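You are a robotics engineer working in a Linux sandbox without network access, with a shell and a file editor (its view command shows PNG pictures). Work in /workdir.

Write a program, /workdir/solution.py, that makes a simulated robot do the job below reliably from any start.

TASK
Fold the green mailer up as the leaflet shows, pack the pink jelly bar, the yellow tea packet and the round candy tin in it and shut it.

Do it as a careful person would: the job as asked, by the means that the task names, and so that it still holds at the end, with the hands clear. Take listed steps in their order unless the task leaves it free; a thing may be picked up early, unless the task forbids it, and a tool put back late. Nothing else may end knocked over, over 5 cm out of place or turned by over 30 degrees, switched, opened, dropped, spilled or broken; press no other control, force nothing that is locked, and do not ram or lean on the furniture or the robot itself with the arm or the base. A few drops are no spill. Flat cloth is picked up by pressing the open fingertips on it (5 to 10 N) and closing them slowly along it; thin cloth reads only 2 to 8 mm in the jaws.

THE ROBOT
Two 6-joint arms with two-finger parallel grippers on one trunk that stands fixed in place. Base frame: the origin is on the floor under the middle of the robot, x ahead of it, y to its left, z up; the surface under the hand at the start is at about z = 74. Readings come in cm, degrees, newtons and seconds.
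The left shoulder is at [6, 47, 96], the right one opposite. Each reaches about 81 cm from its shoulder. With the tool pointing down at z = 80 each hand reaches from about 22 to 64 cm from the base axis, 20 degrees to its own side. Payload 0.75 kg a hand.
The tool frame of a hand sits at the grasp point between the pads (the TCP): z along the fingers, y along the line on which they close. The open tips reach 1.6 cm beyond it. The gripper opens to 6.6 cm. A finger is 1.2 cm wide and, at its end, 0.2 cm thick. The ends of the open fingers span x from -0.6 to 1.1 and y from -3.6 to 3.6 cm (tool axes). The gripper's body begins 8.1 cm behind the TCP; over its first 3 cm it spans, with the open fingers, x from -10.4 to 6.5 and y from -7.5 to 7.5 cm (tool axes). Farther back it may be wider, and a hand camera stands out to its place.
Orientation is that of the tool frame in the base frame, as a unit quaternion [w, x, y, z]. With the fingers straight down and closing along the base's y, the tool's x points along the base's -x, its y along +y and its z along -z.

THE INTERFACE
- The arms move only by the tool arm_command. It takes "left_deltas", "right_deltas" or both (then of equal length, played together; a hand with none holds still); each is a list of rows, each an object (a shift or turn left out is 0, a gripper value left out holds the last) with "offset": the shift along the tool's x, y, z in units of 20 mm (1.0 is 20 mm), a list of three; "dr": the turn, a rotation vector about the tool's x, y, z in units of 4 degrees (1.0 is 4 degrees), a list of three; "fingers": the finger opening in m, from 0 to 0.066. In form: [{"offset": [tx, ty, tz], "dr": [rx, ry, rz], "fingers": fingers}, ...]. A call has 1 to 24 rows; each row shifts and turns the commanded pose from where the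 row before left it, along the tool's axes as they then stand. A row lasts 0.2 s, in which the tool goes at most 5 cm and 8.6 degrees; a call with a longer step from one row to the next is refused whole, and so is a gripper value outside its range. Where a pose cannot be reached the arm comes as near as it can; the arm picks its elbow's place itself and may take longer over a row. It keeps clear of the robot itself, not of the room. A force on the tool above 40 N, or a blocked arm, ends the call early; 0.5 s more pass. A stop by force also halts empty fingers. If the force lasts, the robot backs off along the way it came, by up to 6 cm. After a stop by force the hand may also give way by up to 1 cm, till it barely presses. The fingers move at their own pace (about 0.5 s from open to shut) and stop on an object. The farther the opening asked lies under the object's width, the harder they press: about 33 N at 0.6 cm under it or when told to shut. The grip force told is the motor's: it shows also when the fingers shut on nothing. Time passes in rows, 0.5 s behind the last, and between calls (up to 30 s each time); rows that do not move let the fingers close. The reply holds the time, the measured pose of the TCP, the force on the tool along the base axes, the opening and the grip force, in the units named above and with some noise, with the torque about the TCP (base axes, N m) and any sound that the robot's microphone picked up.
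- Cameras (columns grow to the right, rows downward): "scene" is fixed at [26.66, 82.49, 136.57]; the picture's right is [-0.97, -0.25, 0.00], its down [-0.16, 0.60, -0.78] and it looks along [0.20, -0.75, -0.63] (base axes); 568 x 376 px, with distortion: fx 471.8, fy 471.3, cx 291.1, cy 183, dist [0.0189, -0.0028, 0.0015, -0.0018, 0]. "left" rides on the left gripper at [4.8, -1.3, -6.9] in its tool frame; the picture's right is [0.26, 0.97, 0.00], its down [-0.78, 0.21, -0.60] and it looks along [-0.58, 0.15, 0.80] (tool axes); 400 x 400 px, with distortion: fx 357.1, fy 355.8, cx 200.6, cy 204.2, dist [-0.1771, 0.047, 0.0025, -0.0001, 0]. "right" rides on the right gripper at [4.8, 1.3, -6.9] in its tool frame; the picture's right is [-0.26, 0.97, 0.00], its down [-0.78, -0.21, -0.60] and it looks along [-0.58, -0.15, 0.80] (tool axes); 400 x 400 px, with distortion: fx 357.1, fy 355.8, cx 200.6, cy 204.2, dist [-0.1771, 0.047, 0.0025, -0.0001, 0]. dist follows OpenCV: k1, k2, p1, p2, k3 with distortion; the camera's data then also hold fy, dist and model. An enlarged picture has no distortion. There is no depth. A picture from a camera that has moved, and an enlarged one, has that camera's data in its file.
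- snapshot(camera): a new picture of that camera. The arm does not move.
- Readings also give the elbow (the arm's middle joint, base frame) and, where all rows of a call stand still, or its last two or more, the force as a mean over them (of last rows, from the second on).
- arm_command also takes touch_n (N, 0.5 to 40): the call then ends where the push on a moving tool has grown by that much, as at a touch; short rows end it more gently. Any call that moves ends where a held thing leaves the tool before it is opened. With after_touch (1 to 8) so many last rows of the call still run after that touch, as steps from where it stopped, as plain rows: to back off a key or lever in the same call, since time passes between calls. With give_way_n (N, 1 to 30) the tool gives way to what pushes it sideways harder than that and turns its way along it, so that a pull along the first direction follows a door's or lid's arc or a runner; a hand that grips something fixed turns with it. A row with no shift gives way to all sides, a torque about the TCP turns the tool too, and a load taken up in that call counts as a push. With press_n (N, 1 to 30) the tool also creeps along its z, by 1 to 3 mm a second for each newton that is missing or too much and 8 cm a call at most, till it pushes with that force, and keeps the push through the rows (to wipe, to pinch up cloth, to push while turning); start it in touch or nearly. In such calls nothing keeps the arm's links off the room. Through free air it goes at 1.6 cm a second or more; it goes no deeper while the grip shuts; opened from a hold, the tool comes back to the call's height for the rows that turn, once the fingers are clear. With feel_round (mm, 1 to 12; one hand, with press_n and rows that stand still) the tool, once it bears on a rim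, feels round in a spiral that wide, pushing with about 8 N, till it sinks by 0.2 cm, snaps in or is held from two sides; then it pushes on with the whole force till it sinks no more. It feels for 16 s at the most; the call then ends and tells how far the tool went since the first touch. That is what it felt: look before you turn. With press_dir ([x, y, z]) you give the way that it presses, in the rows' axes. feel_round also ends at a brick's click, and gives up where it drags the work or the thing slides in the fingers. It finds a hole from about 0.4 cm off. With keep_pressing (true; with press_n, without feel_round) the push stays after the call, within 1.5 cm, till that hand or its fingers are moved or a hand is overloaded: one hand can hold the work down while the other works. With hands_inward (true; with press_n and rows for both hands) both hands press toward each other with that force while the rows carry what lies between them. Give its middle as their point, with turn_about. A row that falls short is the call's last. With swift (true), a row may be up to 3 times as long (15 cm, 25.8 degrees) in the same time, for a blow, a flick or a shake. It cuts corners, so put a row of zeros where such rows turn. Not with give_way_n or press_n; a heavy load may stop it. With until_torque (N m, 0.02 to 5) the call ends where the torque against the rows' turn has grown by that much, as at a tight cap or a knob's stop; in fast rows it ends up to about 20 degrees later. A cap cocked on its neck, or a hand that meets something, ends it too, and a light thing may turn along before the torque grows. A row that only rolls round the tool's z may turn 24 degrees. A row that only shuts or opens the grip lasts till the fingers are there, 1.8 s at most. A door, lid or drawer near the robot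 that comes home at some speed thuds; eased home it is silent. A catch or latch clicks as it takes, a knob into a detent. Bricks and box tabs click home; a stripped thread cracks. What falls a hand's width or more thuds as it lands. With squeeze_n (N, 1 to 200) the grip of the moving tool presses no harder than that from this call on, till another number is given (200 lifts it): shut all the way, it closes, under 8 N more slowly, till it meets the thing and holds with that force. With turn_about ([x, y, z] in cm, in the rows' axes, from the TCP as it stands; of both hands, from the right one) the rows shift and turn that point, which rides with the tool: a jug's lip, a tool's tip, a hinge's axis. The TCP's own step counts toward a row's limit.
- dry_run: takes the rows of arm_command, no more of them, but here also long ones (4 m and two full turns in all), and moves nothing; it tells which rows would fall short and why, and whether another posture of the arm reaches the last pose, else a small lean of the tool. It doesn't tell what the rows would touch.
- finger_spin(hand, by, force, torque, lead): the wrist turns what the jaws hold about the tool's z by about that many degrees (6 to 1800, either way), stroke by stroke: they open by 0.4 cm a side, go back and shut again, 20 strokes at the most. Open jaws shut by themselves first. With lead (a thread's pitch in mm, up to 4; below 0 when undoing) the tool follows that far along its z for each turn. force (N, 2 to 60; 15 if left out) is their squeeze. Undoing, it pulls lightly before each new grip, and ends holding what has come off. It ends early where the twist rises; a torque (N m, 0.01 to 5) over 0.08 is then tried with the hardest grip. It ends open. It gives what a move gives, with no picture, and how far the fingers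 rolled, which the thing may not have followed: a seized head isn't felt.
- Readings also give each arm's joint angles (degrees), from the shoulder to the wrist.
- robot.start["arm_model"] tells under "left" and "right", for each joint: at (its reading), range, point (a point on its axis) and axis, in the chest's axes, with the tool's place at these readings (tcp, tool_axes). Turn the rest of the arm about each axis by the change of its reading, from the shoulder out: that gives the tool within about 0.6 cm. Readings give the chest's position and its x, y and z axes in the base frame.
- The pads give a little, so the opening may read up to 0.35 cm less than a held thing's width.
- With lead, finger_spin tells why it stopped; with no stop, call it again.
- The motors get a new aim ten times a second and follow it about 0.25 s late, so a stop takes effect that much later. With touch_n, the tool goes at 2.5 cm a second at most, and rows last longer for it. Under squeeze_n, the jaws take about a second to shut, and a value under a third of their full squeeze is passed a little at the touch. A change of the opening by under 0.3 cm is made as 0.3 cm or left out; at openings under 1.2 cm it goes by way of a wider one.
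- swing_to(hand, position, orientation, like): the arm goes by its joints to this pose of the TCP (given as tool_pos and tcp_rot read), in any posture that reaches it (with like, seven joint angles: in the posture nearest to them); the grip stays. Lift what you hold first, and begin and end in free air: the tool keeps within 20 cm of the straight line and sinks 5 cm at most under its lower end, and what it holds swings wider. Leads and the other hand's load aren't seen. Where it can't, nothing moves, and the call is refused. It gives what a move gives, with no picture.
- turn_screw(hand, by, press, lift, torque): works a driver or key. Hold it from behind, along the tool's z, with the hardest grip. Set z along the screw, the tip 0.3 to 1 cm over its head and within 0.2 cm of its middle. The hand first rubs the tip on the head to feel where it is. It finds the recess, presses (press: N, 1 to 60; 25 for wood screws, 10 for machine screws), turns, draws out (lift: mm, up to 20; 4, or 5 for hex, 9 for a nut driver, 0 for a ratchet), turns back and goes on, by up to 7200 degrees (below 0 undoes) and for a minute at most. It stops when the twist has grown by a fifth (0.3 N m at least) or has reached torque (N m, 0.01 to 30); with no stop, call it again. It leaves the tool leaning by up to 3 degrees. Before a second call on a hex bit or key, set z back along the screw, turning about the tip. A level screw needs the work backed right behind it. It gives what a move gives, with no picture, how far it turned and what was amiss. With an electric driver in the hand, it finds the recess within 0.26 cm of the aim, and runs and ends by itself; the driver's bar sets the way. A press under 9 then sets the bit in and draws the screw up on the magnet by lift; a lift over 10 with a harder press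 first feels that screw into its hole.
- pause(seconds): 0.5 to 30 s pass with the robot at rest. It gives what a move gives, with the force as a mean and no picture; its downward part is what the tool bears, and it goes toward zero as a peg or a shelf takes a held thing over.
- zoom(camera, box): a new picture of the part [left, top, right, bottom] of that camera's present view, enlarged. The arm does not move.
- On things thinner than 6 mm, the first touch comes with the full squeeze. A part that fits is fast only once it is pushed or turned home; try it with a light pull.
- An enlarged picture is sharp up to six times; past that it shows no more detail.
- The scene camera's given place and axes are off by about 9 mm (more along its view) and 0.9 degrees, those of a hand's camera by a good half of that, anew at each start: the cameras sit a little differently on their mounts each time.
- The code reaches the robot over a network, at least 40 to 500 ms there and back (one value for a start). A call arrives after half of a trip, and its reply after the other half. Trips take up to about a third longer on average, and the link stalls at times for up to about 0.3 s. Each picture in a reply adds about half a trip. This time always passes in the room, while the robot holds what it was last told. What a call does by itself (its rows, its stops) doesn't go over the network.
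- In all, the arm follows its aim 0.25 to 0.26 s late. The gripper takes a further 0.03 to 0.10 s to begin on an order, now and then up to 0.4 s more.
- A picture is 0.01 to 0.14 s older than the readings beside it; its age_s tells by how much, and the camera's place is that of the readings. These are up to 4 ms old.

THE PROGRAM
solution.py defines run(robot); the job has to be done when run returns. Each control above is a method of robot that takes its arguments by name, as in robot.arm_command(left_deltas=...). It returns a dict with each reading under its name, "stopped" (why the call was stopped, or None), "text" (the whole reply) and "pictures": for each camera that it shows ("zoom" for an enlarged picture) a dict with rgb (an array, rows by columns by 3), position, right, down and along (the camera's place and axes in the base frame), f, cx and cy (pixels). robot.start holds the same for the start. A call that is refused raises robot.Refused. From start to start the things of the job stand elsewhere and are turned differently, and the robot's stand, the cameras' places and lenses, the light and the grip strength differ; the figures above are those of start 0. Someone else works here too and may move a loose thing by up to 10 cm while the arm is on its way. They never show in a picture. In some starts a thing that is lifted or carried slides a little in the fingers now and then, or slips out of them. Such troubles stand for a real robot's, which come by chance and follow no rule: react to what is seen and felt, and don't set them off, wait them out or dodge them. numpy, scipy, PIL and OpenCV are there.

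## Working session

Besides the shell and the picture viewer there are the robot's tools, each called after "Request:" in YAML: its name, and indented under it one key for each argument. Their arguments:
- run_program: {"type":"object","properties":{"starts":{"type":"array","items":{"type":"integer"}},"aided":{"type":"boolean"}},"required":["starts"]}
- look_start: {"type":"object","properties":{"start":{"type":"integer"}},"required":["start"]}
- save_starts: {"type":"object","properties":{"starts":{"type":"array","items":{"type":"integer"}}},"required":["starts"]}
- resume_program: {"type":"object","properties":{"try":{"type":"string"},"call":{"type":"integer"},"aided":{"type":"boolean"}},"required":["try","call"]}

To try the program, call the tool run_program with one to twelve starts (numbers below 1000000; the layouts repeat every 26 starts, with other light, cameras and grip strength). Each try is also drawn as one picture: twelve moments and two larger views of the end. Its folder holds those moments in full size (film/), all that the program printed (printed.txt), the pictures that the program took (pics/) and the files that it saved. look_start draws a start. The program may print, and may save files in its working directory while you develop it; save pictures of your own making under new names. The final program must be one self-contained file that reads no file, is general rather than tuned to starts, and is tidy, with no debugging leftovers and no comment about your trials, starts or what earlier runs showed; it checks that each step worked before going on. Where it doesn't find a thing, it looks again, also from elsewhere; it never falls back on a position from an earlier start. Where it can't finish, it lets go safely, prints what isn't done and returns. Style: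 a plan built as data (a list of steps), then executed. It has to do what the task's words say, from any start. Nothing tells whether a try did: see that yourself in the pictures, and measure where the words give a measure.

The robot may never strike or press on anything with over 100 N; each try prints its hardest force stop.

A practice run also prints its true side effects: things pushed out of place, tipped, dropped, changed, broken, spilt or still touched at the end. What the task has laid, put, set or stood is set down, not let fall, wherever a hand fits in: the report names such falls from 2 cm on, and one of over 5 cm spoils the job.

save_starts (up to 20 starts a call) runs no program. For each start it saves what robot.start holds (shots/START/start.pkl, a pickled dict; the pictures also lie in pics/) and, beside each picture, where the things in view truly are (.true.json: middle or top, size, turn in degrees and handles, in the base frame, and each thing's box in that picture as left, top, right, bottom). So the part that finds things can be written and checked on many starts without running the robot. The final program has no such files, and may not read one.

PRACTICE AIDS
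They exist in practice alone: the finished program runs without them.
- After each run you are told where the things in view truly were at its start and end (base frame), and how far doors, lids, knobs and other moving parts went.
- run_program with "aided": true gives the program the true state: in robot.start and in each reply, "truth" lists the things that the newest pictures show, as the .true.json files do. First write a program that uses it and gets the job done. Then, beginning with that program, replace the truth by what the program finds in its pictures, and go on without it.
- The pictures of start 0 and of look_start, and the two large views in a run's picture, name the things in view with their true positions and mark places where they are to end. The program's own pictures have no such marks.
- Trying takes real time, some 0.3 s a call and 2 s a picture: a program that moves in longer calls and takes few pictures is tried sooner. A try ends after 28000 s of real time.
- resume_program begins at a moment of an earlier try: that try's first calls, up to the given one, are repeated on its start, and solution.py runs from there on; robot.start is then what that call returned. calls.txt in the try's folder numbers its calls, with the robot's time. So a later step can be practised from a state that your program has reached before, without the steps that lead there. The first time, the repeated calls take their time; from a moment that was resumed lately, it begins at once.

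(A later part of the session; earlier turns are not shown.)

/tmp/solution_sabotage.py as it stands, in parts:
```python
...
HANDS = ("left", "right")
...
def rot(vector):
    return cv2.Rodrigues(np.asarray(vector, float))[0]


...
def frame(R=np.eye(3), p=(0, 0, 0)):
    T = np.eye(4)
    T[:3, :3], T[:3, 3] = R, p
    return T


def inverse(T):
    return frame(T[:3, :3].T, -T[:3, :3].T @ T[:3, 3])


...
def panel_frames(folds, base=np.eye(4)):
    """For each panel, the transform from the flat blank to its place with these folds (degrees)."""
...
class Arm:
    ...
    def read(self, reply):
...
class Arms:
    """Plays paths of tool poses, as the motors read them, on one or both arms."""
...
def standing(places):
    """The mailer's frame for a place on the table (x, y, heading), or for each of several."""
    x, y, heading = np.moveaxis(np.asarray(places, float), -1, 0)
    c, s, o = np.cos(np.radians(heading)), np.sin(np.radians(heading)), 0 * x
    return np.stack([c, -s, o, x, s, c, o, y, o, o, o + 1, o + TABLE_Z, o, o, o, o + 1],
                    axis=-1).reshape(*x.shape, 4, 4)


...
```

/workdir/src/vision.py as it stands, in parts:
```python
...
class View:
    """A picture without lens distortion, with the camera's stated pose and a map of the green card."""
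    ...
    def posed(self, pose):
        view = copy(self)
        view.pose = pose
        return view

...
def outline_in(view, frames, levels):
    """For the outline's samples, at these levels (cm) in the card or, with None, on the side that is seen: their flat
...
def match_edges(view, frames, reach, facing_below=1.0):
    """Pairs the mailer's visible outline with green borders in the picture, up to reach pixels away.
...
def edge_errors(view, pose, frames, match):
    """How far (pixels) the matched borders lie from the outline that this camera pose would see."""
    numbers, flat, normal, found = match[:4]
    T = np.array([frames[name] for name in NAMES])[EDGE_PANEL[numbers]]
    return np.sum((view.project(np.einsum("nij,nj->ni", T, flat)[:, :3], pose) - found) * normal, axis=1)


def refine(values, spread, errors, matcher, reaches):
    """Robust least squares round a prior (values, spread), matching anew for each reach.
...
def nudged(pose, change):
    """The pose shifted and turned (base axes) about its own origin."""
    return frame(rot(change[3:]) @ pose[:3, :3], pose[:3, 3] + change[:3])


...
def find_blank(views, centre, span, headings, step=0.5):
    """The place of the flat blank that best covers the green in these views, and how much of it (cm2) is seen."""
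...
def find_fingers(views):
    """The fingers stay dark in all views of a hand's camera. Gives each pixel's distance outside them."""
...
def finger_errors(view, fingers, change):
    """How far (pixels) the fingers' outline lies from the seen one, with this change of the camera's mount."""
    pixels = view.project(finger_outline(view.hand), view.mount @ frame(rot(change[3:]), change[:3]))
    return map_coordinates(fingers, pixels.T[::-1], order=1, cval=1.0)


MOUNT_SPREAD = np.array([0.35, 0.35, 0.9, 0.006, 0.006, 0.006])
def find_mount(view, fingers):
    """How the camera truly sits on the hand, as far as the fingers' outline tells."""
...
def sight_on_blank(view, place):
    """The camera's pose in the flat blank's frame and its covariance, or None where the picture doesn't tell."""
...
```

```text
truly, at the start (base frame, cm): green mailer middle [36.4, 14.2, 74.1], turned -100.0 degrees; pink jelly bar middle [40.5, -18.9, 75.8], turned -83.0 degrees; green mailer inside top [36.7, 14.1, 74.3], turned -100.0 degrees; yellow tea packet middle [48.0, -18.1, 75.8], turned -83.0 degrees; round candy tin middle [32.1, -19.9, 75.8], turned -83.0 degrees; green mailer front wall middle [28.5, 15.5, 74.1], turned to -0.0 degrees (shut 90.0, open 0.0); green mailer right front ear middle [26.8, 5.4, 74.1], turned to -0.0 degrees (shut 90.0, open 0.0); green mailer left front ear middle [30.3, 25.6, 74.1], turned to -0.0 degrees (shut 90.0, open 0.0); green mailer right outer wall middle [34.5, 3.1, 74.1], turned to -0.0 degrees (shut 90.0, open 0.0); green mailer left outer wall middle [38.3, 25.3, 74.1], turned to -0.0 degrees (shut 90.0, open 0.0); green mailer back wall middle [44.3, 12.8, 74.1], turned to -0.0 degrees (shut 90.0, open 0.0); green mailer right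 wall top middle [33.9, -0.1, 74.1], turned to -0.0 degrees (shut 90.0, open 0.0); green mailer left wall top middle [38.8, 28.5, 74.1], turned to -0.0 degrees (shut 90.0, open 0.0); preserves board middle [39.9, -19.0, 74.4], turned -83.0 degrees; green mailer right back ear middle [42.4, 2.7, 74.1], turned to 0.0 degrees (shut 90.0, open 0.0); green mailer left back ear middle [45.9, 22.9, 74.1], turned to 0.0 degrees (shut 90.0, open 0.0)
truly, at the end (base frame, cm): preserves board middle [39.9, -19.0, 74.4], turned -83.0 degrees; green mailer right wall top middle [41.4, -5.1, 80.0], turned to 80.7 degrees (shut 90.0, open 0.0); green mailer right outer wall middle [41.5, -5.4, 77.1], turned to 89.6 degrees (shut 90.0, open 0.0); green mailer right inner wall middle [41.2, -4.8, 77.2], turned to 98.5 degrees (shut 90.0, open 0.0); green mailer front wall middle [33.0, -0.5, 77.0], turned to 89.2 degrees (shut 90.0, open 0.0); green mailer lid middle [37.6, 1.9, 79.7], turned to 91.4 degrees (shut 90.0, open 0.0); green mailer back wall middle [42.1, 4.3, 77.1], turned to 91.2 degrees (shut 90.0, open 0.0); green mailer left wall top middle [33.8, 9.0, 80.0], turned to 79.3 degrees (shut 90.0, open 0.0)
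truly, parts that move: green mailer front wall turns from 90 (shut) to 0 (open) degrees: -0 at the start, -0 to 139.2 on the way, 89.2 at the end; green mailer right front ear turns from 90 (shut) to 0 (open) degrees: -0 at the start, -7.4 to 168.5 on the way, 89.4 at the end; green mailer left front ear turns from 90 (shut) to 0 (open) degrees: -0 at the start, -7.4 to 169.6 on the way, 89.5 at the end; green mailer right outer wall turns from 90 (shut) to 0 (open) degrees: -0 at the start, -1.6 to 90.4 on the way, 89.6 at the end; green mailer left outer wall turns from 90 (shut) to 0 (open) degrees: -0 at the start, -0 to 90.4 on the way, 89.6 at the end; green mailer back wall turns from 90 (shut) to 0 (open) degrees: -0 at the start, -0 to 154.6 on the way, 91.2 at the end; green mailer right wall top turns from 90 (shut) to 0 (open) degrees: -0 at the start, -0.7 to 99 on the way, 80.7 at the end; green mailer left wall top turns from 90 (shut) to 0 (open) degrees: -0 at the start, -0 to 98.9 on the way, 79.3 at the end

start 123: the program ran to its end; ended at 961 s after 411 calls; force stops 0; side effects: none; picture: runs/082_start123/film.png
truly, at the start (base frame, cm): green mailer middle [34.7, 3.8, 74.1], turned -67.0 degrees; pink jelly bar middle [35.9, -32.1, 75.8], turned -109.0 degrees; green mailer inside top [35.1, 4.0, 74.3], turned -67.0 degrees; yellow tea packet middle [43.0, -34.7, 75.8], turned -109.0 degrees; round candy tin middle [27.9, -29.4, 75.8], turned -109.0 degrees; green mailer front wall middle [27.3, 0.7, 74.1], turned to -0.0 degrees (shut 90.0, open 0.0); preserves board middle [35.3, -31.9, 74.4], turned -109.0 degrees; green mailer left front ear middle [23.5, 10.2, 74.1], turned to -0.0 degrees (shut 90.0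, open 0.0); green mailer left outer wall middle [30.4, 14.2, 74.1], turned to -0.0 degrees (shut 90.0, open 0.0); green mailer right front ear middle [31.4, -8.7, 74.1], turned to -0.0 degrees (shut 90.0, open 0.0); green mailer back wall middle [42.1, 6.9, 74.1], turned to -0.0 degrees (shut 90.0, open 0.0); green mailer left wall top middle [29.1, 17.2, 74.1], turned to -0.0 degrees (shut 90.0, open 0.0); green mailer right outer wall middle [39.1, -6.6, 74.1], turned to -0.0 degrees (shut 90.0, open 0.0); green mailer left back ear middle [38.0, 16.3, 74.1], turned to 0.0 degrees (shut 90.0, open 0.0); green mailer left inner wall middle [27.9, 20.1, 74.1], turned to -0.0 degrees (shut 90.0, open 0.0); green mailer right wall top middle [40.3, -9.5, 74.1], turned to -0.0 degrees (shut 90.0, open 0.0)
truly, at the end (base frame, cm): preserves board middle [35.3, -31.9, 74.4], turned -109.0 degrees; green mailer right wall top middle [40.3, -5.0, 80.0], turned to 79.9 degrees (shut 90.0, open 0.0); green mailer right outer wall middle [40.4, -5.3, 77.1], turned to 89.6 degrees (shut 90.0, open 0.0); green mailer right inner wall middle [40.1, -4.7, 77.3], turned to 99.3 degrees (shut 90.0, open 0.0); green mailer front wall middle [31.9, -0.5, 77.0], turned to 89.1 degrees (shut 90.0, open 0.0); green mailer lid middle [36.5, 2.0, 79.7], turned to 91.4 degrees (shut 90.0, open 0.0); green mailer back wall middle [40.9, 4.4, 77.1], turned to 91.3 degrees (shut 90.0, open 0.0); green mailer left wall top middle [32.6, 9.0, 80.0], turned to 81.0 degrees (shut 90.0, open 0.0); green mailer left lid wing middle [33.1, 8.3, 77.6], turned to 91.4 degrees (shut 90.0, open 0.0)
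truly, parts that move: green mailer front wall turns from 90 (shut) to 0 (open) degrees: -0 at the start, -0 to 139.6 on the way, 89.1 at the end; green mailer left front ear turns from 90 (shut) to 0 (open) degrees: -0 at the start, -8.2 to 172 on the way, 89.4 at the end; green mailer left outer wall turns from 90 (shut) to 0 (open) degrees: -0 at the start, -0 to 90.4 on the way, 89.6 at the end; green mailer right front ear turns from 90 (shut) to 0 (open) degrees: -0 at the start, -8.3 to 170.7 on the way, 89.4 at the end; green mailer back wall turns from 90 (shut) to 0 (open) degrees: -0 at the start, -0 to 157.8 on the way, 91.3 at the end; green mailer left wall top turns from 90 (shut) to 0 (open) degrees: -0 at the start, -0 to 99.2 on the way, 81 at the end; green mailer right outer wall turns from 90 (shut) to 0 (open) degrees: -0 at the start, -0.4 to 90.4 on the way, 89.6 at the end; green mailer left back ear turns from 90 (shut) to 0 (open) degrees: 0 at the start, -50.3 to 168.7 on the way, 89.5 at the end

start 124: the program ran to its end; ended at 1068 s after 394 calls; force stops 0; side effects: none; picture: runs/082_start124/film.png
truly, at the start (base frame, cm): green mailer middle [28.5, 10.2, 74.1], turned -89.0 degrees; pink jelly bar middle [38.3, -22.0, 75.8], turned -75.0 degrees; green mailer inside top [28.9, 10.2, 74.3], turned -89.0 degrees; yellow tea packet middle [45.6, -20.1, 75.8], turned -75.0 degrees; round candy tin middle [30.1, -24.1, 75.8], turned -75.0 degrees; preserves board middle [37.7, -22.1, 74.4], turned -75.0 degrees; green mailer front wall middle [20.4, 10.0, 74.1], turned to -0.0 degrees (shut 90.0, open 0.0); green mailer right outer wall middle [28.7, -1.1, 74.1], turned to -0.0 degrees (shut 90.0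, open 0.0); green mailer back wall middle [36.5, 10.4, 74.1], turned to -0.0 degrees (shut 90.0, open 0.0); green mailer right front ear middle [20.8, -0.3, 74.1], turned to -0.0 degrees (shut 90.0, open 0.0); green mailer right back ear middle [36.6, 0.1, 74.1], turned to 0.0 degrees (shut 90.0, open 0.0); green mailer right wall top middle [28.8, -4.3, 74.1], turned to -0.0 degrees (shut 90.0, open 0.0); green mailer left outer wall middle [28.2, 21.4, 74.1], turned to -0.0 degrees (shut 90.0, open 0.0); green mailer left front ear middle [20.3, 20.2, 74.1], turned to -0.0 degrees (shut 90.0, open 0.0); green mailer right inner wall middle [28.9, -7.5, 74.1], turned to -0.0 degrees (shut 90.0, open 0.0); green mailer left back ear middle [36.1, 20.6, 74.1], turned to 0.0 degrees (shut 90.0, open 0.0)
truly, at the end (base frame, cm): napkin middle [36.1, 67.0, 75.6], its own corners [[27.4, 71.1, 74.5], [38.9, 75.6, 74.6], [41.9, 60.7, 77.3], [34.6, 57.8, 74.4]], 37% lying open; preserves board middle [37.7, -22.1, 74.4], turned -75.0 degrees; green mailer right wall top middle [40.9, -3.6, 80.0], turned to 81.0 degrees (shut 90.0, open 0.0); green mailer right outer wall middle [41.1, -3.9, 77.1], turned to 89.6 degrees (shut 90.0, open 0.0); green mailer right inner wall middle [40.7, -3.2, 77.2], turned to 98.2 degrees (shut 90.0, open 0.0); green mailer right lid wing middle [40.6, -2.7, 77.6], turned to 92.2 degrees (shut 90.0, open 0.0); green mailer front wall middle [32.4, 0.8, 77.0], turned to 89.2 degrees (shut 90.0, open 0.0); green mailer lid middle [37.0, 3.4, 79.7], turned to 91.4 degrees (shut 90.0, open 0.0); green mailer back wall middle [41.4, 5.9, 77.1], turned to 91.2 degrees (shut 90.0, open 0.0)
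truly, parts that move: green mailer front wall turns from 90 (shut) to 0 (open) degrees: -0 at the start, -0 to 136.3 on the way, 89.2 at the end; green mailer right outer wall turns from 90 (shut) to 0 (open) degrees: -0 at the start, -0.5 to 90.5 on the way, 89.6 at the end; green mailer back wall turns from 90 (shut) to 0 (open) degrees: -0 at the start, -0 to 155.6 on the way, 91.2 at the end; green mailer right front ear turns from 90 (shut) to 0 (open) degrees: -0 at the start, -2.4 to 172 on the way, 89.4 at the end; green mailer right back ear turns from 90 (shut) to 0 (open) degrees: 0 at the start, -57.4 to 166.9 on the way, 89.5 at the end; green mailer right wall top turns from 90 (shut) to 0 (open) degrees: -0 at the start, -0.6 to 98.9 on the way, 81 at the end; green mailer left outer wall turns from 90 (shut) to 0 (open) degrees: -0 at the start, -0 to 90.4 on the way, 89.6 at the end; green mailer left front ear turns from 90 (shut) to 0 (open) degrees: -0 at the start, -2.4 to 170 on the way, 89.4 at the end

start 125: the program ran to its end; ended at 988 s after 409 calls; force stops 0; side effects: none; picture: runs/082_start125/film.png
truly, at the start (base frame, cm): green mailer middle [38.9, 12.0, 74.1], turned -67.0 degrees; pink jelly bar middle [41.5, -23.4, 75.8], turned -107.0 degrees; green mailer inside top [39.3, 12.1, 74.3], turned -67.0 degrees; yellow tea packet middle [48.8, -25.6, 75.8], turned -107.0 degrees; round candy tin middle [33.5, -20.8, 75.8], turned -107.0 degrees; preserves board middle [41.0, -23.2, 74.4], turned -107.0 degrees; green mailer front wall middle [31.5, 8.9, 74.1], turned to -0.0 degrees (shut 90.0, open 0.0); green mailer right front ear middle [35.6, -0.5, 74.1], turned to -0.0 degrees (shut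 90.0, open 0.0); green mailer right outer wall middle [43.3, 1.6, 74.1], turned to -0.0 degrees (shut 90.0, open 0.0); green mailer right wall top middle [44.5, -1.4, 74.1], turned to -0.0 degrees (shut 90.0, open 0.0); green mailer left front ear middle [27.6, 18.4, 74.1], turned to -0.0 degrees (shut 90.0, open 0.0); green mailer back wall middle [46.3, 15.1, 74.1], turned to -0.0 degrees (shut 90.0, open 0.0); green mailer right inner wall middle [45.7, -4.3, 74.1], turned to -0.0 degrees (shut 90.0, open 0.0); green mailer left outer wall middle [34.5, 22.4, 74.1], turned to -0.0 degrees (shut 90.0, open 0.0); green mailer right back ear middle [50.2, 5.6, 74.1], turned to 0.0 degrees (shut 90.0, open 0.0); green mailer left wall top middle [33.3, 25.3, 74.1], turned to -0.0 degrees (shut 90.0, open 0.0)
truly, at the end (base frame, cm): preserves board middle [40.9, -23.2, 74.4], turned -107.0 degrees; green mailer right wall top middle [40.7, -5.4, 80.0], turned to 80.9 degrees (shut 90.0, open 0.0); green mailer right outer wall middle [40.9, -5.7, 77.1], turned to 89.6 degrees (shut 90.0, open 0.0); green mailer right inner wall middle [40.5, -5.1, 77.2], turned to 98.3 degrees (shut 90.0, open 0.0); green mailer front wall middle [32.3, -1.0, 77.0], turned to 89.3 degrees (shut 90.0, open 0.0); green mailer lid middle [36.8, 1.6, 79.7], turned to 91.5 degrees (shut 90.0, open 0.0); green mailer back wall middle [41.3, 4.0, 77.1], turned to 91.2 degrees (shut 90.0, open 0.0); green mailer left wall top middle [32.9, 8.6, 80.0], turned to 80.2 degrees (shut 90.0, open 0.0); green mailer left lid wing middle [33.4, 7.8, 77.6], turned to 92.2 degrees (shut 90.0, open 0.0); green mailer left inner wall middle [33.1, 8.2, 77.2], turned to 99.0 degrees (shut 90.0, open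 0.0)
truly, parts that move: green mailer front wall turns from 90 (shut) to 0 (open) degrees: -0 at the start, -0 to 138.8 on the way, 89.3 at the end; green mailer right front ear turns from 90 (shut) to 0 (open) degrees: -0 at the start, -7 to 170.2 on the way, 89.4 at the end; green mailer right outer wall turns from 90 (shut) to 0 (open) degrees: -0 at the start, -1 to 90.5 on the way, 89.6 at the end; green mailer right wall top turns from 90 (shut) to 0 (open) degrees: -0 at the start, -0.7 to 98.9 on the way, 80.9 at the end; green mailer left front ear turns from 90 (shut) to 0 (open) degrees: -0 at the start, -7 to 169 on the way, 89.4 at the end; green mailer back wall turns from 90 (shut) to 0 (open) degrees: -0 at the start, -0 to 155.6 on the way, 91.2 at the end; green mailer right inner wall turns from 90 (shut) to 0 (open) degrees: -0 at the start, -0 to 111 on the way, 98.3 at the end; green mailer left outer wall turns from 90 (shut) to 0 (open) degrees: -0 at the start, -1.2 to 90.4 on the way, 89.6 at the end

start 126: the program ran to its end; ended at 970 s after 420 calls; force stops 1, the hardest at 40 N; side effects: none; picture: runs/082_start126/film.png
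truly, at the start (base frame, cm): green mailer middle [29.1, 9.3, 74.1], turned -122.0 degrees; pink jelly bar middle [36.6, -19.5, 75.8], turned -90.0 degrees; green mailer inside top [29.4, 9.1, 74.3], turned -122.0 degrees; yellow tea packet middle [44.2, -19.5, 75.8], turned -90.0 degrees; round candy tin middle [28.2, -19.5, 75.8], turned -90.0 degrees; preserves board middle [36.0, -19.5, 74.4], turned -90.0 degrees; green mailer back wall middle [35.9, 5.0, 74.1], turned to -0.0 degrees (shut 90.0, open 0.0); green mailer left back ear middle [41.3, 13.7, 74.1], turned to 0.0 degrees (shut 90.0, open 0.0); green mailer left outer wall middle [35.1, 18.8, 74.1], turned to -0.0 degrees (shut 90.0, open 0.0); green mailer lid middle [42.6, 0.7, 74.1], turned to -0.0 degrees (shut 90.0, open 0.0); green mailer right back ear middle [30.3, -3.6, 74.1], turned to 0.0 degrees (shut 90.0, open 0.0); green mailer front wall middle [22.3, 13.6, 74.1], turned to -0.0 degrees (shut 90.0, open 0.0); green mailer left wall top middle [36.9, 21.5, 74.1], turned to -0.0 degrees (shut 90.0, open 0.0); green mailer left lid wing middle [47.6, 8.6, 74.1], turned to 0.0 degrees (shut 90.0, open 0.0); green mailer right outer wall middle [23.1, -0.2, 74.1], turned to -0.0 degrees (shut 90.0, open 0.0); green mailer left front ear middle [27.9, 22.2, 74.1], turned to -0.0 degrees (shut 90.0, open 0.0)
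truly, at the end (base frame, cm): preserves board middle [36.0, -19.5, 74.4], turned -90.0 degrees; green mailer right wall top middle [41.8, -1.5, 80.0], turned to 78.4 degrees (shut 90.0, open 0.0); green mailer right outer wall middle [42.0, -1.8, 77.1], turned to 89.6 degrees (shut 90.0, open 0.0); green mailer right inner wall middle [41.6, -1.2, 77.3], turned to 100.8 degrees (shut 90.0, open 0.0); green mailer front wall middle [33.3, 2.9, 77.0], turned to 89.2 degrees (shut 90.0, open 0.0); green mailer lid middle [37.9, 5.5, 79.7], turned to 91.4 degrees (shut 90.0, open 0.0); green mailer left wall top middle [33.9, 12.4, 80.0], turned to 79.8 degrees (shut 90.0, open 0.0)
truly, parts that move: green mailer back wall turns from 90 (shut) to 0 (open) degrees: -0 at the start, -0 to 155.3 on the way, 91.3 at the end; green mailer left back ear turns from 90 (shut) to 0 (open) degrees: 0 at the start, -24.7 to 169.2 on the way, 89.5 at the end; green mailer left outer wall turns from 90 (shut) to 0 (open) degrees: -0 at the start, -1.5 to 90.4 on the way, 89.6 at the end; green mailer lid turns from 90 (shut) to 0 (open) degrees: -0 at the start, -33.8 to 91.4 on the way, 91.4 at the end; green mailer right back ear turns from 90 (shut) to 0 (open) degrees: 0 at the start, -51.4 to 163.2 on the way, 89.5 at the end; green mailer front wall turns from 90 (shut) to 0 (open) degrees: -0 at the start, -0 to 135.6 on the way, 89.2 at the end; green mailer left wall top turns from 90 (shut) to 0 (open) degrees: -0 at the start, -0 to 99.4 on the way, 79.8 at the end; green mailer left lid wing turns from 90 (shut) to 0 (open) degrees: 0 at the start, 0 to 172 on the way, 91.4 at the end

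start 127: the program ran to its end; ended at 892 s after 384 calls; force stops 0; side effects: none; picture: runs/082_start127/film.png
truly, at the start (base frame, cm): green mailer middle [33.1, 18.1, 74.1], turned -107.0 degrees; pink jelly bar middle [36.6, -12.6, 75.8], turned -66.0 degrees; green mailer inside top [33.5, 18.0, 74.3], turned -107.0 degrees; yellow tea packet middle [43.6, -9.4, 75.8], turned -66.0 degrees; round candy tin middle [29.0, -16.0, 75.8], turned -66.0 degrees; preserves board middle [36.1, -12.8, 74.4], turned -66.0 degrees; green mailer right inner wall middle [28.0, 1.2, 74.1], turned to -0.0 degrees (shut 90.0, open 0.0); green mailer right wall top middle [28.9, 4.3, 74.1], turned to -0.0 degrees (shut 90.0, open 0.0); green mailer right back ear middle [37.7, 6.0, 74.1], turned to 0.0 degrees (shut 90.0, open 0.0); green mailer left outer wall middle [36.4, 28.9, 74.1], turned to -0.0 degrees (shut 90.0, open 0.0); green mailer right outer wall middle [29.9, 7.4, 74.1], turned to -0.0 degrees (shut 90.0, open 0.0); green mailer back wall middle [40.9, 15.8, 74.1], turned to -0.0 degrees (shut 90.0, open 0.0); green mailer left back ear middle [43.7, 25.6, 74.1], turned to 0.0 degrees (shut 90.0, open 0.0); green mailer right lid wing middle [45.7, 4.6, 74.1], turned to 0.0 degrees (shut 90.0, open 0.0); green mailer left wall top middle [37.4, 32.0, 74.1], turned to -0.0 degrees (shut 90.0, open 0.0); green mailer front wall middle [25.5, 20.5, 74.1], turned to -0.0 degrees (shut 90.0, open 0.0)
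truly, at the end (base frame, cm): preserves board middle [36.1, -12.8, 74.4], turned -66.0 degrees; green mailer left wall top middle [36.2, 17.7, 80.0], turned to 79.5 degrees (shut 90.0, open 0.0); green mailer left outer wall middle [36.0, 18.0, 77.1], turned to 89.6 degrees (shut 90.0, open 0.0); green mailer left inner wall middle [36.4, 17.4, 77.3], turned to 99.6 degrees (shut 90.0, open 0.0); green mailer left lid wing middle [36.7, 17.0, 77.6], turned to 91.2 degrees (shut 90.0, open 0.0); green mailer right wall top middle [44.1, 3.7, 80.0], turned to 82.4 degrees (shut 90.0, open 0.0); green mailer right outer wall middle [44.2, 3.5, 77.1], turned to 89.6 degrees (shut 90.0, open 0.0); green mailer right inner wall middle [43.9, 4.1, 77.2], turned to 96.8 degrees (shut 90.0, open 0.0)
truly, parts that move: green mailer right inner wall turns from 90 (shut) to 0 (open) degrees: -0 at the start, -0 to 108.8 on the way, 96.8 at the end; green mailer right wall top turns from 90 (shut) to 0 (open) degrees: -0 at the start, -0.7 to 98.9 on the way, 82.4 at the end; green mailer right back ear turns from 90 (shut) to 0 (open) degrees: 0 at the start, -55.6 to 166.9 on the way, 89.5 at the end; green mailer left outer wall turns from 90 (shut) to 0 (open) degrees: -0 at the start, -0 to 90.4 on the way, 89.6 at the end; green mailer right outer wall turns from 90 (shut) to 0 (open) degrees: -0 at the start, -0.6 to 90.4 on the way, 89.6 at the end; green mailer back wall turns from 90 (shut) to 0 (open) degrees: -0 at the start, -2 to 156.4 on the way, 91.2 at the end; green mailer left back ear turns from 90 (shut) to 0 (open) degrees: 0 at the start, -26.8 to 168.1 on the way, 89.5 at the end; green mailer right lid wing turns from 90 (shut) to 0 (open) degrees: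 0 at the start, -3.5 to 172 on the way, 89.4 at the end
```

```bash
cd /workdir && ls runs/082_start120/pics | grep png | wc -l; head -c 1500 runs/082_start120/calls.txt | cut -c1-90 | head -12; python - <<'EOF'
import glob,cv2,numpy as np
F=sorted(glob.glob('/workdir/runs/082_start120/pics/*.png'))
print([f.split('/')[-1] for f in F[:30]])
H=[f for f in F if 'scene' not in f][:24]
ims=[cv2.resize(cv2.imread(f),(200,200)) for f in H]
for im,f in zip(ims,H): cv2.putText(im,f.split('/')[-1][:-4],(3,14),0,0.45,(0,0,255),1)
cv2.imwrite('/workdir/v/s120.png',np.vstack([np.hstack(ims[i:i+8]) for i in range(0,24,8)]))
EOF
sed -n '/^def find_blank/,/^def colour_of/p' src/vision.py
```

```text
262
1 0.9 s swing_to
2 1.9 s swing_to
3 2.2 s snapshot
4 2.7 s snapshot
5 3.1 s snapshot
6 7.8 s arm_command
7 11.8 s arm_command
8 12.1 s snapshot
9 16.6 s arm_command
10 20.8 s arm_command
11 21.1 s snapshot
12 24.3 s arm_command
['000_left.png', '000_right.png', '000_scene.png', '003_scene.png', '004_left.png', '005_right.png', '009_left.png', '013_right.png', '016_left.png', '018_right.png', '021_left.png', '023_right.png', '026_left.png', '029_right.png', '031_left.png', '034_right.png', '036_left.png', '039_right.png', '041_left.png', '044_right.png', '046_left.png', '049_right.png', '053_left.png', '055_right.png', '058_left.png', '060_right.png', '063_left.png', '065_right.png', '066_scene.png', '067_left.png']
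def find_blank(views, centre, span, headings, step=0.5):
    """The place of the flat blank that best covers the green in these views, and how much of it (cm2) is seen."""
    grid = level_grid(centre, span + 28, step)
    evidence = np.clip(sum(view.sample(view.evidence(), view.project(grid)) for view in views), -1, 1)
    local = level_grid((0, 0), 28, step)[..., :2]
    best = []
    for heading in headings:
        shape = (panel_at(local @ rz(np.radians(heading))[:2, :2]) >= 0).astype(np.float32)
        _, score, _, corner = cv2.minMaxLoc(cv2.matchTemplate(evidence, shape, cv2.TM_CCORR))
        best.append((score * step ** 2, *(np.array(centre[:2]) - span + step * np.array(corner)), heading))
    return np.array(max(best)[1:]), max(best)[0]


def top_view(views, maps, grid):
    """The sum of one map a view over a grid of points, where the robot doesn't hide them."""
    total = np.zeros(grid.shape[:2], np.float32)
    for view, values in zip(views, maps):
        rays = grid - view.pose[:3, 3]
        free = ((rays @ view.pose[:3, 2] > 10) & (grid[..., 0] + rays[..., 0] * 9.5 / rays[..., 2] > 17.5)
                & (grid[..., 0] > 15))
        total += free * view.sample(values * ~(view.hidden | view.dark), view.project(grid))
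    return total


def survey(views, box, step=0.5):
    """From views of the table round the flat blank: the table's near edge, the leaflet's foot and the board's pose."""
    grid = level_grid((40, 0), 48, step)
    x, y = grid[..., 0], grid[..., 1]
    blank = cv2.dilate((panel_at(apply(inverse(box), grid)[..., :2]) >= 0).astype(np.uint8), np.ones((7, 7))) > 0
    warm = [np.where(r - np.minimum(g, b) > 0.18, 0.5, -0.5) for r, g, b in map(View.tint, views)]
    warm = np.clip(top_view(views, warm, grid), -1, 1)
    floor = warm * ~blank * (np.abs(y - box[1, 3]) < 16) * (x < box[0, 3])
    table_x = x[0, np.argmax(np.cumsum(floor.sum(axis=0) + 1e-3))] + step / 2
    drawn = (top_view(views, [view.green for view in views], grid) > 0.9) & ~blank & (np.abs(y - 12) < 30)
    far = x[blank].max() - 1.5
    leaflet_x = np.min(x[(cv2.erode(drawn.astype(np.uint8), np.ones((3, 3))) > 0) & (x > far - 6)], initial=75) - 3.5
    local, found = level_grid((0, 0), 17, step), []
    for heading in range(0, 180, 3):
        outside = (np.abs(local @ rz(np.radians(heading)))[..., :2] - np.array(BOARD[:2]) / 2).max(axis=2)
        shape = np.where(outside < 0, 1, -1.5 * (outside < 2)).astype(np.float32)
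        _, score, _, corner = cv2.minMaxLoc(cv2.filter2D(warm * (x > table_x), -1, shape) * (x > table_x + 5))
        found.append((score * step ** 2, x[corner[::-1]], y[corner[::-1]], heading))
    if max(found)[0] < 250:
        raise Trouble("the board is not seen")
    return table_x, max(leaflet_x, far), standing(max(found)[1:])


def colour_of(view, name):
```

View /workdir/v/s120.png

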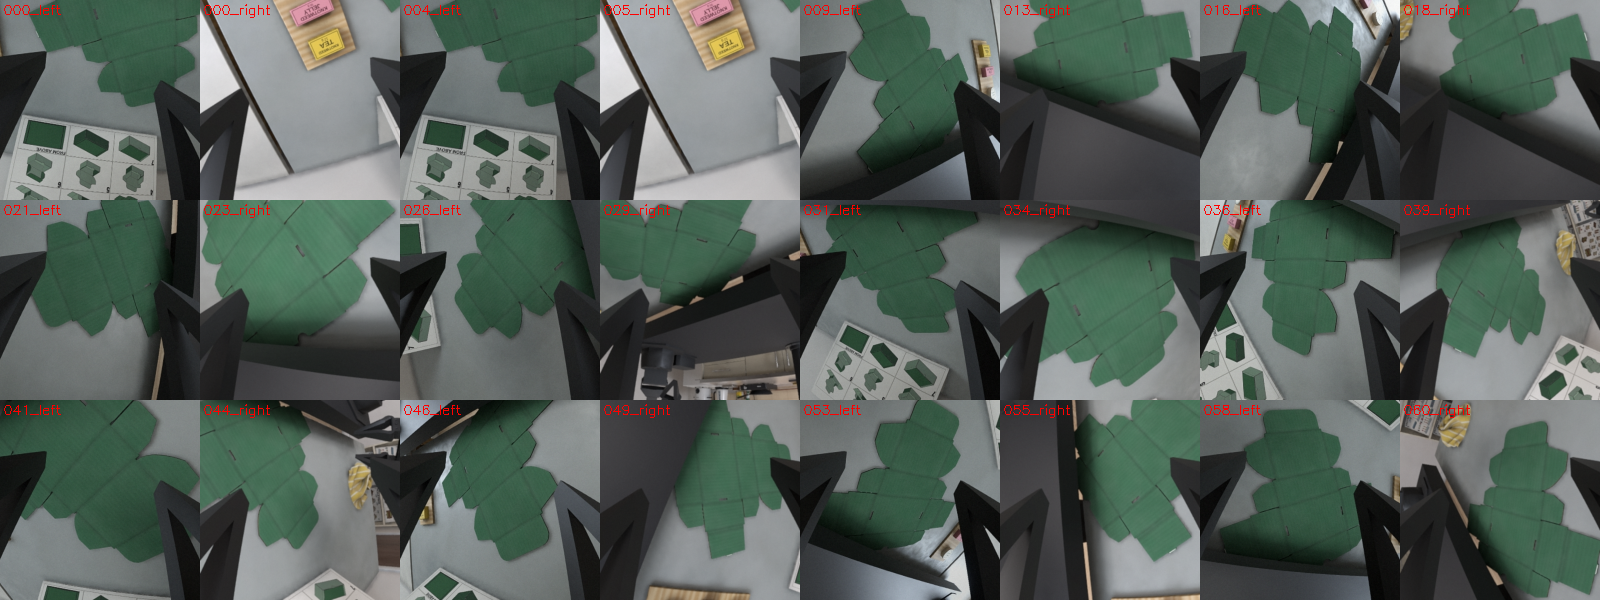

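```bash
cd /workdir && sed -n '/^def match_edges/,/^def level_grid/p' src/vision.py | tail -n +16;  sed -n '/^def camera_pose/,/^def aimed/p' src/vision.py; cat runs/082_start120/pics/013_right.json | tr -d ' \n' | cut -c1-500
```

```text
        return keep, flat[keep], normal[keep], pixels[keep], keep
    steps = np.arange(-reach - 3, reach + 3.01, 0.5)
    trail = pixels[keep, None] + normal[keep, None] * steps[:, None]
    profile = view.sample(view.soft, trail)
    blocked = view.sample(view.hidden | view.dark, trail, 1) > 0
    fall = (profile[:, :-8] + profile[:, 1:-7] - profile[:, 7:-1] - profile[:, 8:]) / 2
    fall[blocked[:, :-8] | blocked[:, 8:]] = 0
    best = np.argmax(fall * np.exp(-0.5 * (steps[4:-4] / reach) ** 2), axis=1)
    rows = np.arange(len(keep))
    window = profile[rows[:, None], best[:, None] + np.arange(9)]
    drop = np.maximum(window[:, :-1] - window[:, 1:], 0) ** 2
    offset = steps[best] + (drop @ (np.arange(8) * 0.5 + 0.25)) / (drop.sum(axis=1) + 1e-9)
    good = fall[rows, best] > 0.45
    hit = keep[good]
    return hit, flat[hit], normal[hit], pixels[hit] + normal[hit] * offset[good, None], keep


def edge_errors(view, pose, frames, match):
    """How far (pixels) the matched borders lie from the outline that this camera pose would see."""
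    numbers, flat, normal, found = match[:4]
    T = np.array([frames[name] for name in NAMES])[EDGE_PANEL[numbers]]
    return np.sum((view.project(np.einsum("nij,nj->ni", T, flat)[:, :3], pose) - found) * normal, axis=1)


def refine(values, spread, errors, matcher, reaches):
    """Robust least squares round a prior (values, spread), matching anew for each reach.
    Gives the new values and their covariance."""
    prior, values = np.array(values, float), np.array(values, float)
    information = np.diag(1 / np.array(spread, float) ** 2) if np.ndim(spread) == 1 else np.linalg.inv(spread)
    nudge = 1e-3 * np.sqrt(np.diag(np.linalg.inv(information)))
    for reach in reaches:
        matches = matcher(values, reach)
        error = errors(values, matches)
        slope = np.array([(errors(values + np.eye(len(values))[k] * nudge[k], matches) - error) / nudge[k]
                          for k in range(len(values))]).T
        step = np.zeros(len(values))
        for scale in np.geomspace(max(reach / 2, 1.0), max(reach / 6, 0.8), 5):
            weight = 1 / (1 + ((error + slope @ step) / scale) ** 2) ** 2 / (2 * scale) ** 2
            normal = slope.T @ (slope * weight[:, None]) + information
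            step = -np.linalg.solve(normal, slope.T @ (weight * error) + information @ (values - prior))
        values = values + step
    return values, np.linalg.inv(normal)


def nudged(pose, change):
    """The pose shifted and turned (base axes) about its own origin."""
    return frame(rot(change[3:]) @ pose[:3, :3], pose[:3, 3] + change[:3])


def level_grid(centre, span, step, z=TABLE_Z + CARD):
def camera_pose(arm, view, errors):
    """Where a hand's camera truly was, given the errors of the six joints and of its mount."""
    return arm.kin.pose(view.joints + errors[:6]) @ view.mount @ frame(rot(errors[9:]), errors[6:9])


def fit_arms(arms, sights, fingers, errors, place):
    """The errors of both arms that explain the fingers' outlines and the sights (view, pose, covariance) of
    one blank. Gives them, the blank's place and each sight's misfit."""
    spread = np.r_[np.tile(np.r_[np.radians([1, 0.6, 0.6, 3, 2, 3]), MOUNT_SPREAD], 2), 5, 5, 10]
    play = np.diag([0.04] * 3 + [0.0012] * 3) ** 2
    whiten = [np.linalg.inv(np.linalg.cholesky(covariance + play)) for _, _, covariance in sights]
    samples = {view.hand: view for view, _, _ in sights}

    def parts(x):
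        return dict(zip(HANDS, (x * spread)[:24].reshape(2, 12))), place + (x * spread)[24:]

    def misfits(x):
        errors, place = parts(x)
        cameras = inverse(standing(place)) @ [camera_pose(arms[view.hand], view, errors[view.hand])
                                              for view, _, _ in sights]
        return np.array([scale @ np.r_[camera[:3, 3] - pose[:3, 3],
                                       cv2.Rodrigues(camera[:3, :3] @ pose[:3, :3].T)[0][:, 0]]
                         for camera, (_, pose, _), scale in zip(cameras, sights, whiten)])

    def residuals(x):
        outlines = [finger_errors(view, fingers[hand], parts(x)[0][hand][6:]) / 2 for hand, view in samples.items()]
        return np.concatenate([misfits(x).ravel(), *outlines, x])

    x = least_squares(residuals, np.r_[errors["left"], errors["right"], 0, 0, 0] / spread,
                      loss="soft_l1", f_scale=2, max_nfev=15).x
    return *parts(x), np.sqrt(np.mean(misfits(x) ** 2, axis=1))


def aimed(hand, target, bearing, elevation, distance, spin=0):
{"position":[27.84,-2.14,113.26],"right":[0.361,-0.9195,-0.1559],"down":[-0.9201,-0.3784,0.1013],"along":[-0.1521,0.1069,-0.9826],"f":357.1,"cx":200.6,"cy":204.2,"fy":355.8,"dist":[-0.1771,0.047,0.0025,-0.0001,0],"model":"radial","age_s":0.027}
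```

```bash
cd /workdir && grep -n "^def sight_on_blank" -A 36 src/vision.py | cut -d- -f2-; cat > t_ex.py <<'EOF'
from devlib import *
run=sys.argv[1]; lo,hi=int(sys.argv[2]),int(sys.argv[3])
st=pickle.load(open('shots/0/start.pkl','rb')); A=Arms(type('R',(),{'start':st})())
MOUNT={h: inverse(A[h].pose)@View(st['pictures'][h]).stated for h in HANDS}
def load(f):
    d=json.load(open(f[:-3]+'json')); d['rgb']=cv2.imread(f)[...,::-1].copy(); v=View(d); v.hand=f[:-4].split('_')[-1]; v.name=f.split('/')[-1][:-4]
    v.mount=MOUNT.get(v.hand); return v
F=sorted(glob.glob(f'runs/{run}/pics/*.png'))
V=[load(f) for f in F if lo<=int(f.split('/')[-1][:3])<=hi]
first,views=V[:3],V[3:]
place,seen=find_blank(first,(38,5),28,range(-180,180,4)); print('place',place,seen)
for h in HANDS:
    own=[v for v in views if v.hand==h]; fing=find_fingers(own); m=find_mount(own[0],fing); print(h,m/MOUNT_SPREAD,np.percentile(np.abs(finger_errors(own[0],fing,m)),70))
    for v in own: v.pose=v.stated@frame(rot(m[3:]),m[:3]); v.hidden=v.hidden|(fing<4)
if __name__=='__main__':
    print([(v.name,bool(sight_on_blank(v,place))) for v in views])
EOF
python t_ex.py 082_start120 3 65
```

```text
323:def sight_on_blank(view, place):
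    """The camera's pose in the flat blank's frame and its covariance, or None where the picture doesn't tell."""
    place, seen = find_blank([view], place, 8, place[2] + np.arange(-14, 15, 2))
    start, frames = inverse(standing(place)) @ view.pose, panel_frames({})

    def matcher(change, reach):
        return match_edges(view.posed(nudged(start, change)), frames, reach)

    def errors(change, match):
        return edge_errors(view, nudged(start, change), frames, match)

    change, covariance = refine(np.zeros(6), [2, 2, 1.5, 0.06, 0.06, 0.03], errors, matcher, [20, 14, 10, 6, 4, 3, 3])
    match = matcher(change, 3)
    good = np.sum(np.abs(errors(change, match)) < 1.2)
    return (nudged(start, change), covariance) if seen > 60 and good > max(40, 0.6 * len(match[4])) else None


def camera_pose(arm, view, errors):
    """Where a hand's camera truly was, given the errors of the six joints and of its mount."""
    return arm.kin.pose(view.joints + errors[:6]) @ view.mount @ frame(rot(errors[9:]), errors[6:9])


def fit_arms(arms, sights, fingers, errors, place):
    """The errors of both arms that explain the fingers' outlines and the sights (view, pose, covariance) of
    one blank. Gives them, the blank's place and each sight's misfit."""
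    spread = np.r_[np.tile(np.r_[np.radians([1, 0.6, 0.6, 3, 2, 3]), MOUNT_SPREAD], 2), 5, 5, 10]
    play = np.diag([0.04] * 3 + [0.0012] * 3) ** 2
    whiten = [np.linalg.inv(np.linalg.cholesky(covariance + play)) for _, _, covariance in sights]
    samples = {view.hand: view for view, _, _ in sights}

    def parts(x):
        return dict(zip(HANDS, (x * spread)[:24].reshape(2, 12))), place + (x * spread)[24:]

    def misfits(x):
        errors, place = parts(x)
        cameras = inverse(standing(place)) @ [camera_pose(arms[view.hand], view, errors[view.hand])
                                              for view, _, _ in sights]
place [26.5  9.  28. ] 742.9151000976562
left [-0.07  0.58 -0.2   0.2  -0.58 -1.47] 0.4460079971469203
right [-0.75 -0.98  0.86  0.06 -1.21 -0.62] 0.7526287352876899
[('009_left', False), ('013_right', False), ('016_left', True), ('018_right', False), ('021_left', True), ('023_right', False), ('026_left', True), ('029_right', False), ('031_left', True), ('034_right', True), ('036_left', True), ('039_right', False), ('041_left', True), ('044_right', False), ('046_left', True), ('049_right', True), ('053_left', True), ('055_right', False), ('058_left', True), ('060_right', True), ('063_left', True), ('065_right', False)]
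```

```bash
cd /workdir && cat > t_ex2.py <<'EOF'
exec(open('t_ex.py').read().split("if __name__")[0])
ims=[]
for view in views:
    p, seen = find_blank([view], place, 8, place[2] + np.arange(-14, 15, 2))
    start, frames = inverse(standing(p)) @ view.pose, panel_frames({})
    matcher=lambda change, reach: match_edges(view.posed(nudged(start, change)), frames, reach)
    errors=lambda change, match: edge_errors(view, nudged(start, change), frames, match)
    change, cov = refine(np.zeros(6), [2, 2, 1.5, 0.06, 0.06, 0.03], errors, matcher, [20, 14, 10, 6, 4, 3, 3])
    m = matcher(change, 3); good = np.sum(np.abs(errors(change, m)) < 1.2)
    ok=seen > 60 and good > max(40, 0.6 * len(m[4]))
    if not ok:
        print(view.name,p,round(seen),'good',good,'hit',len(m[0]),'looked',len(m[4]),change)
        im=view.rgb[...,::-1].copy(); im[view.dark|view.hidden]//=3
        px=outline_in(view.posed(nudged(start,change)),frames,None)[2]
        for k in m[4]: cv2.circle(im,tuple(int(a) for a in px[k]),1,(0,255,255) if k in m[0] else (0,0,255),-1)
        ims.append(cv2.resize(im,(300,300)))
ims+= [np.zeros_like(ims[0])]*(-len(ims)%5)
cv2.imwrite('v/s120.png',np.vstack([np.hstack(ims[i:i+5]) for i in range(0,len(ims),5)]))
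EOF
python t_ex2.py 082_start120 3 65
```

```text
place [26.5  9.  28. ] 742.9151000976562
left [-0.07  0.58 -0.2   0.2  -0.58 -1.47] 0.4460079971469203
right [-0.75 -0.98  0.86  0.06 -1.21 -0.62] 0.7526287352876899
009_left [29.  6. 32.] 874 good 229 hit 242 looked 386 [-1.48 -2.82 -0.53  0.03 -0.03 -0.01]
013_right [31.  8. 34.] 611 good 131 hit 177 looked 294 [ 1.46 -1.73 -0.42  0.04  0.04 -0.  ]
018_right [27.5  6.5 38. ] 598 good 198 hit 220 looked 342 [ 1.82 -4.69 -0.43  0.11  0.05  0.05]
023_right [26.  10.5 38. ] 614 good 101 hit 117 looked 219 [ 1.47 -1.26 -0.8   0.06  0.04  0.01]
029_right [34.5  1.  38. ] 451 good 46 hit 62 looked 241 [ 0.45 -0.79  1.32  0.02  0.02 -0.  ]
039_right [20.5  1.  30. ] 468 good 59 hit 118 looked 377 [-0.71 -0.04 -0.12  0.05  0.01 -0.01]
044_right [25.5  1.  24. ] 408 good 37 hit 84 looked 232 [-0.42 -0.18  0.35  0.02  0.02 -0.02]
055_right [29.  6. 32.] 506 good 160 hit 199 looked 332 [-0.37 -3.46  2.5   0.1  -0.02 -0.  ]
065_right [24.5  1.5 36. ] 503 good 86 hit 107 looked 385 [-1.92 -3.62  0.95  0.04  0.   -0.01]
```

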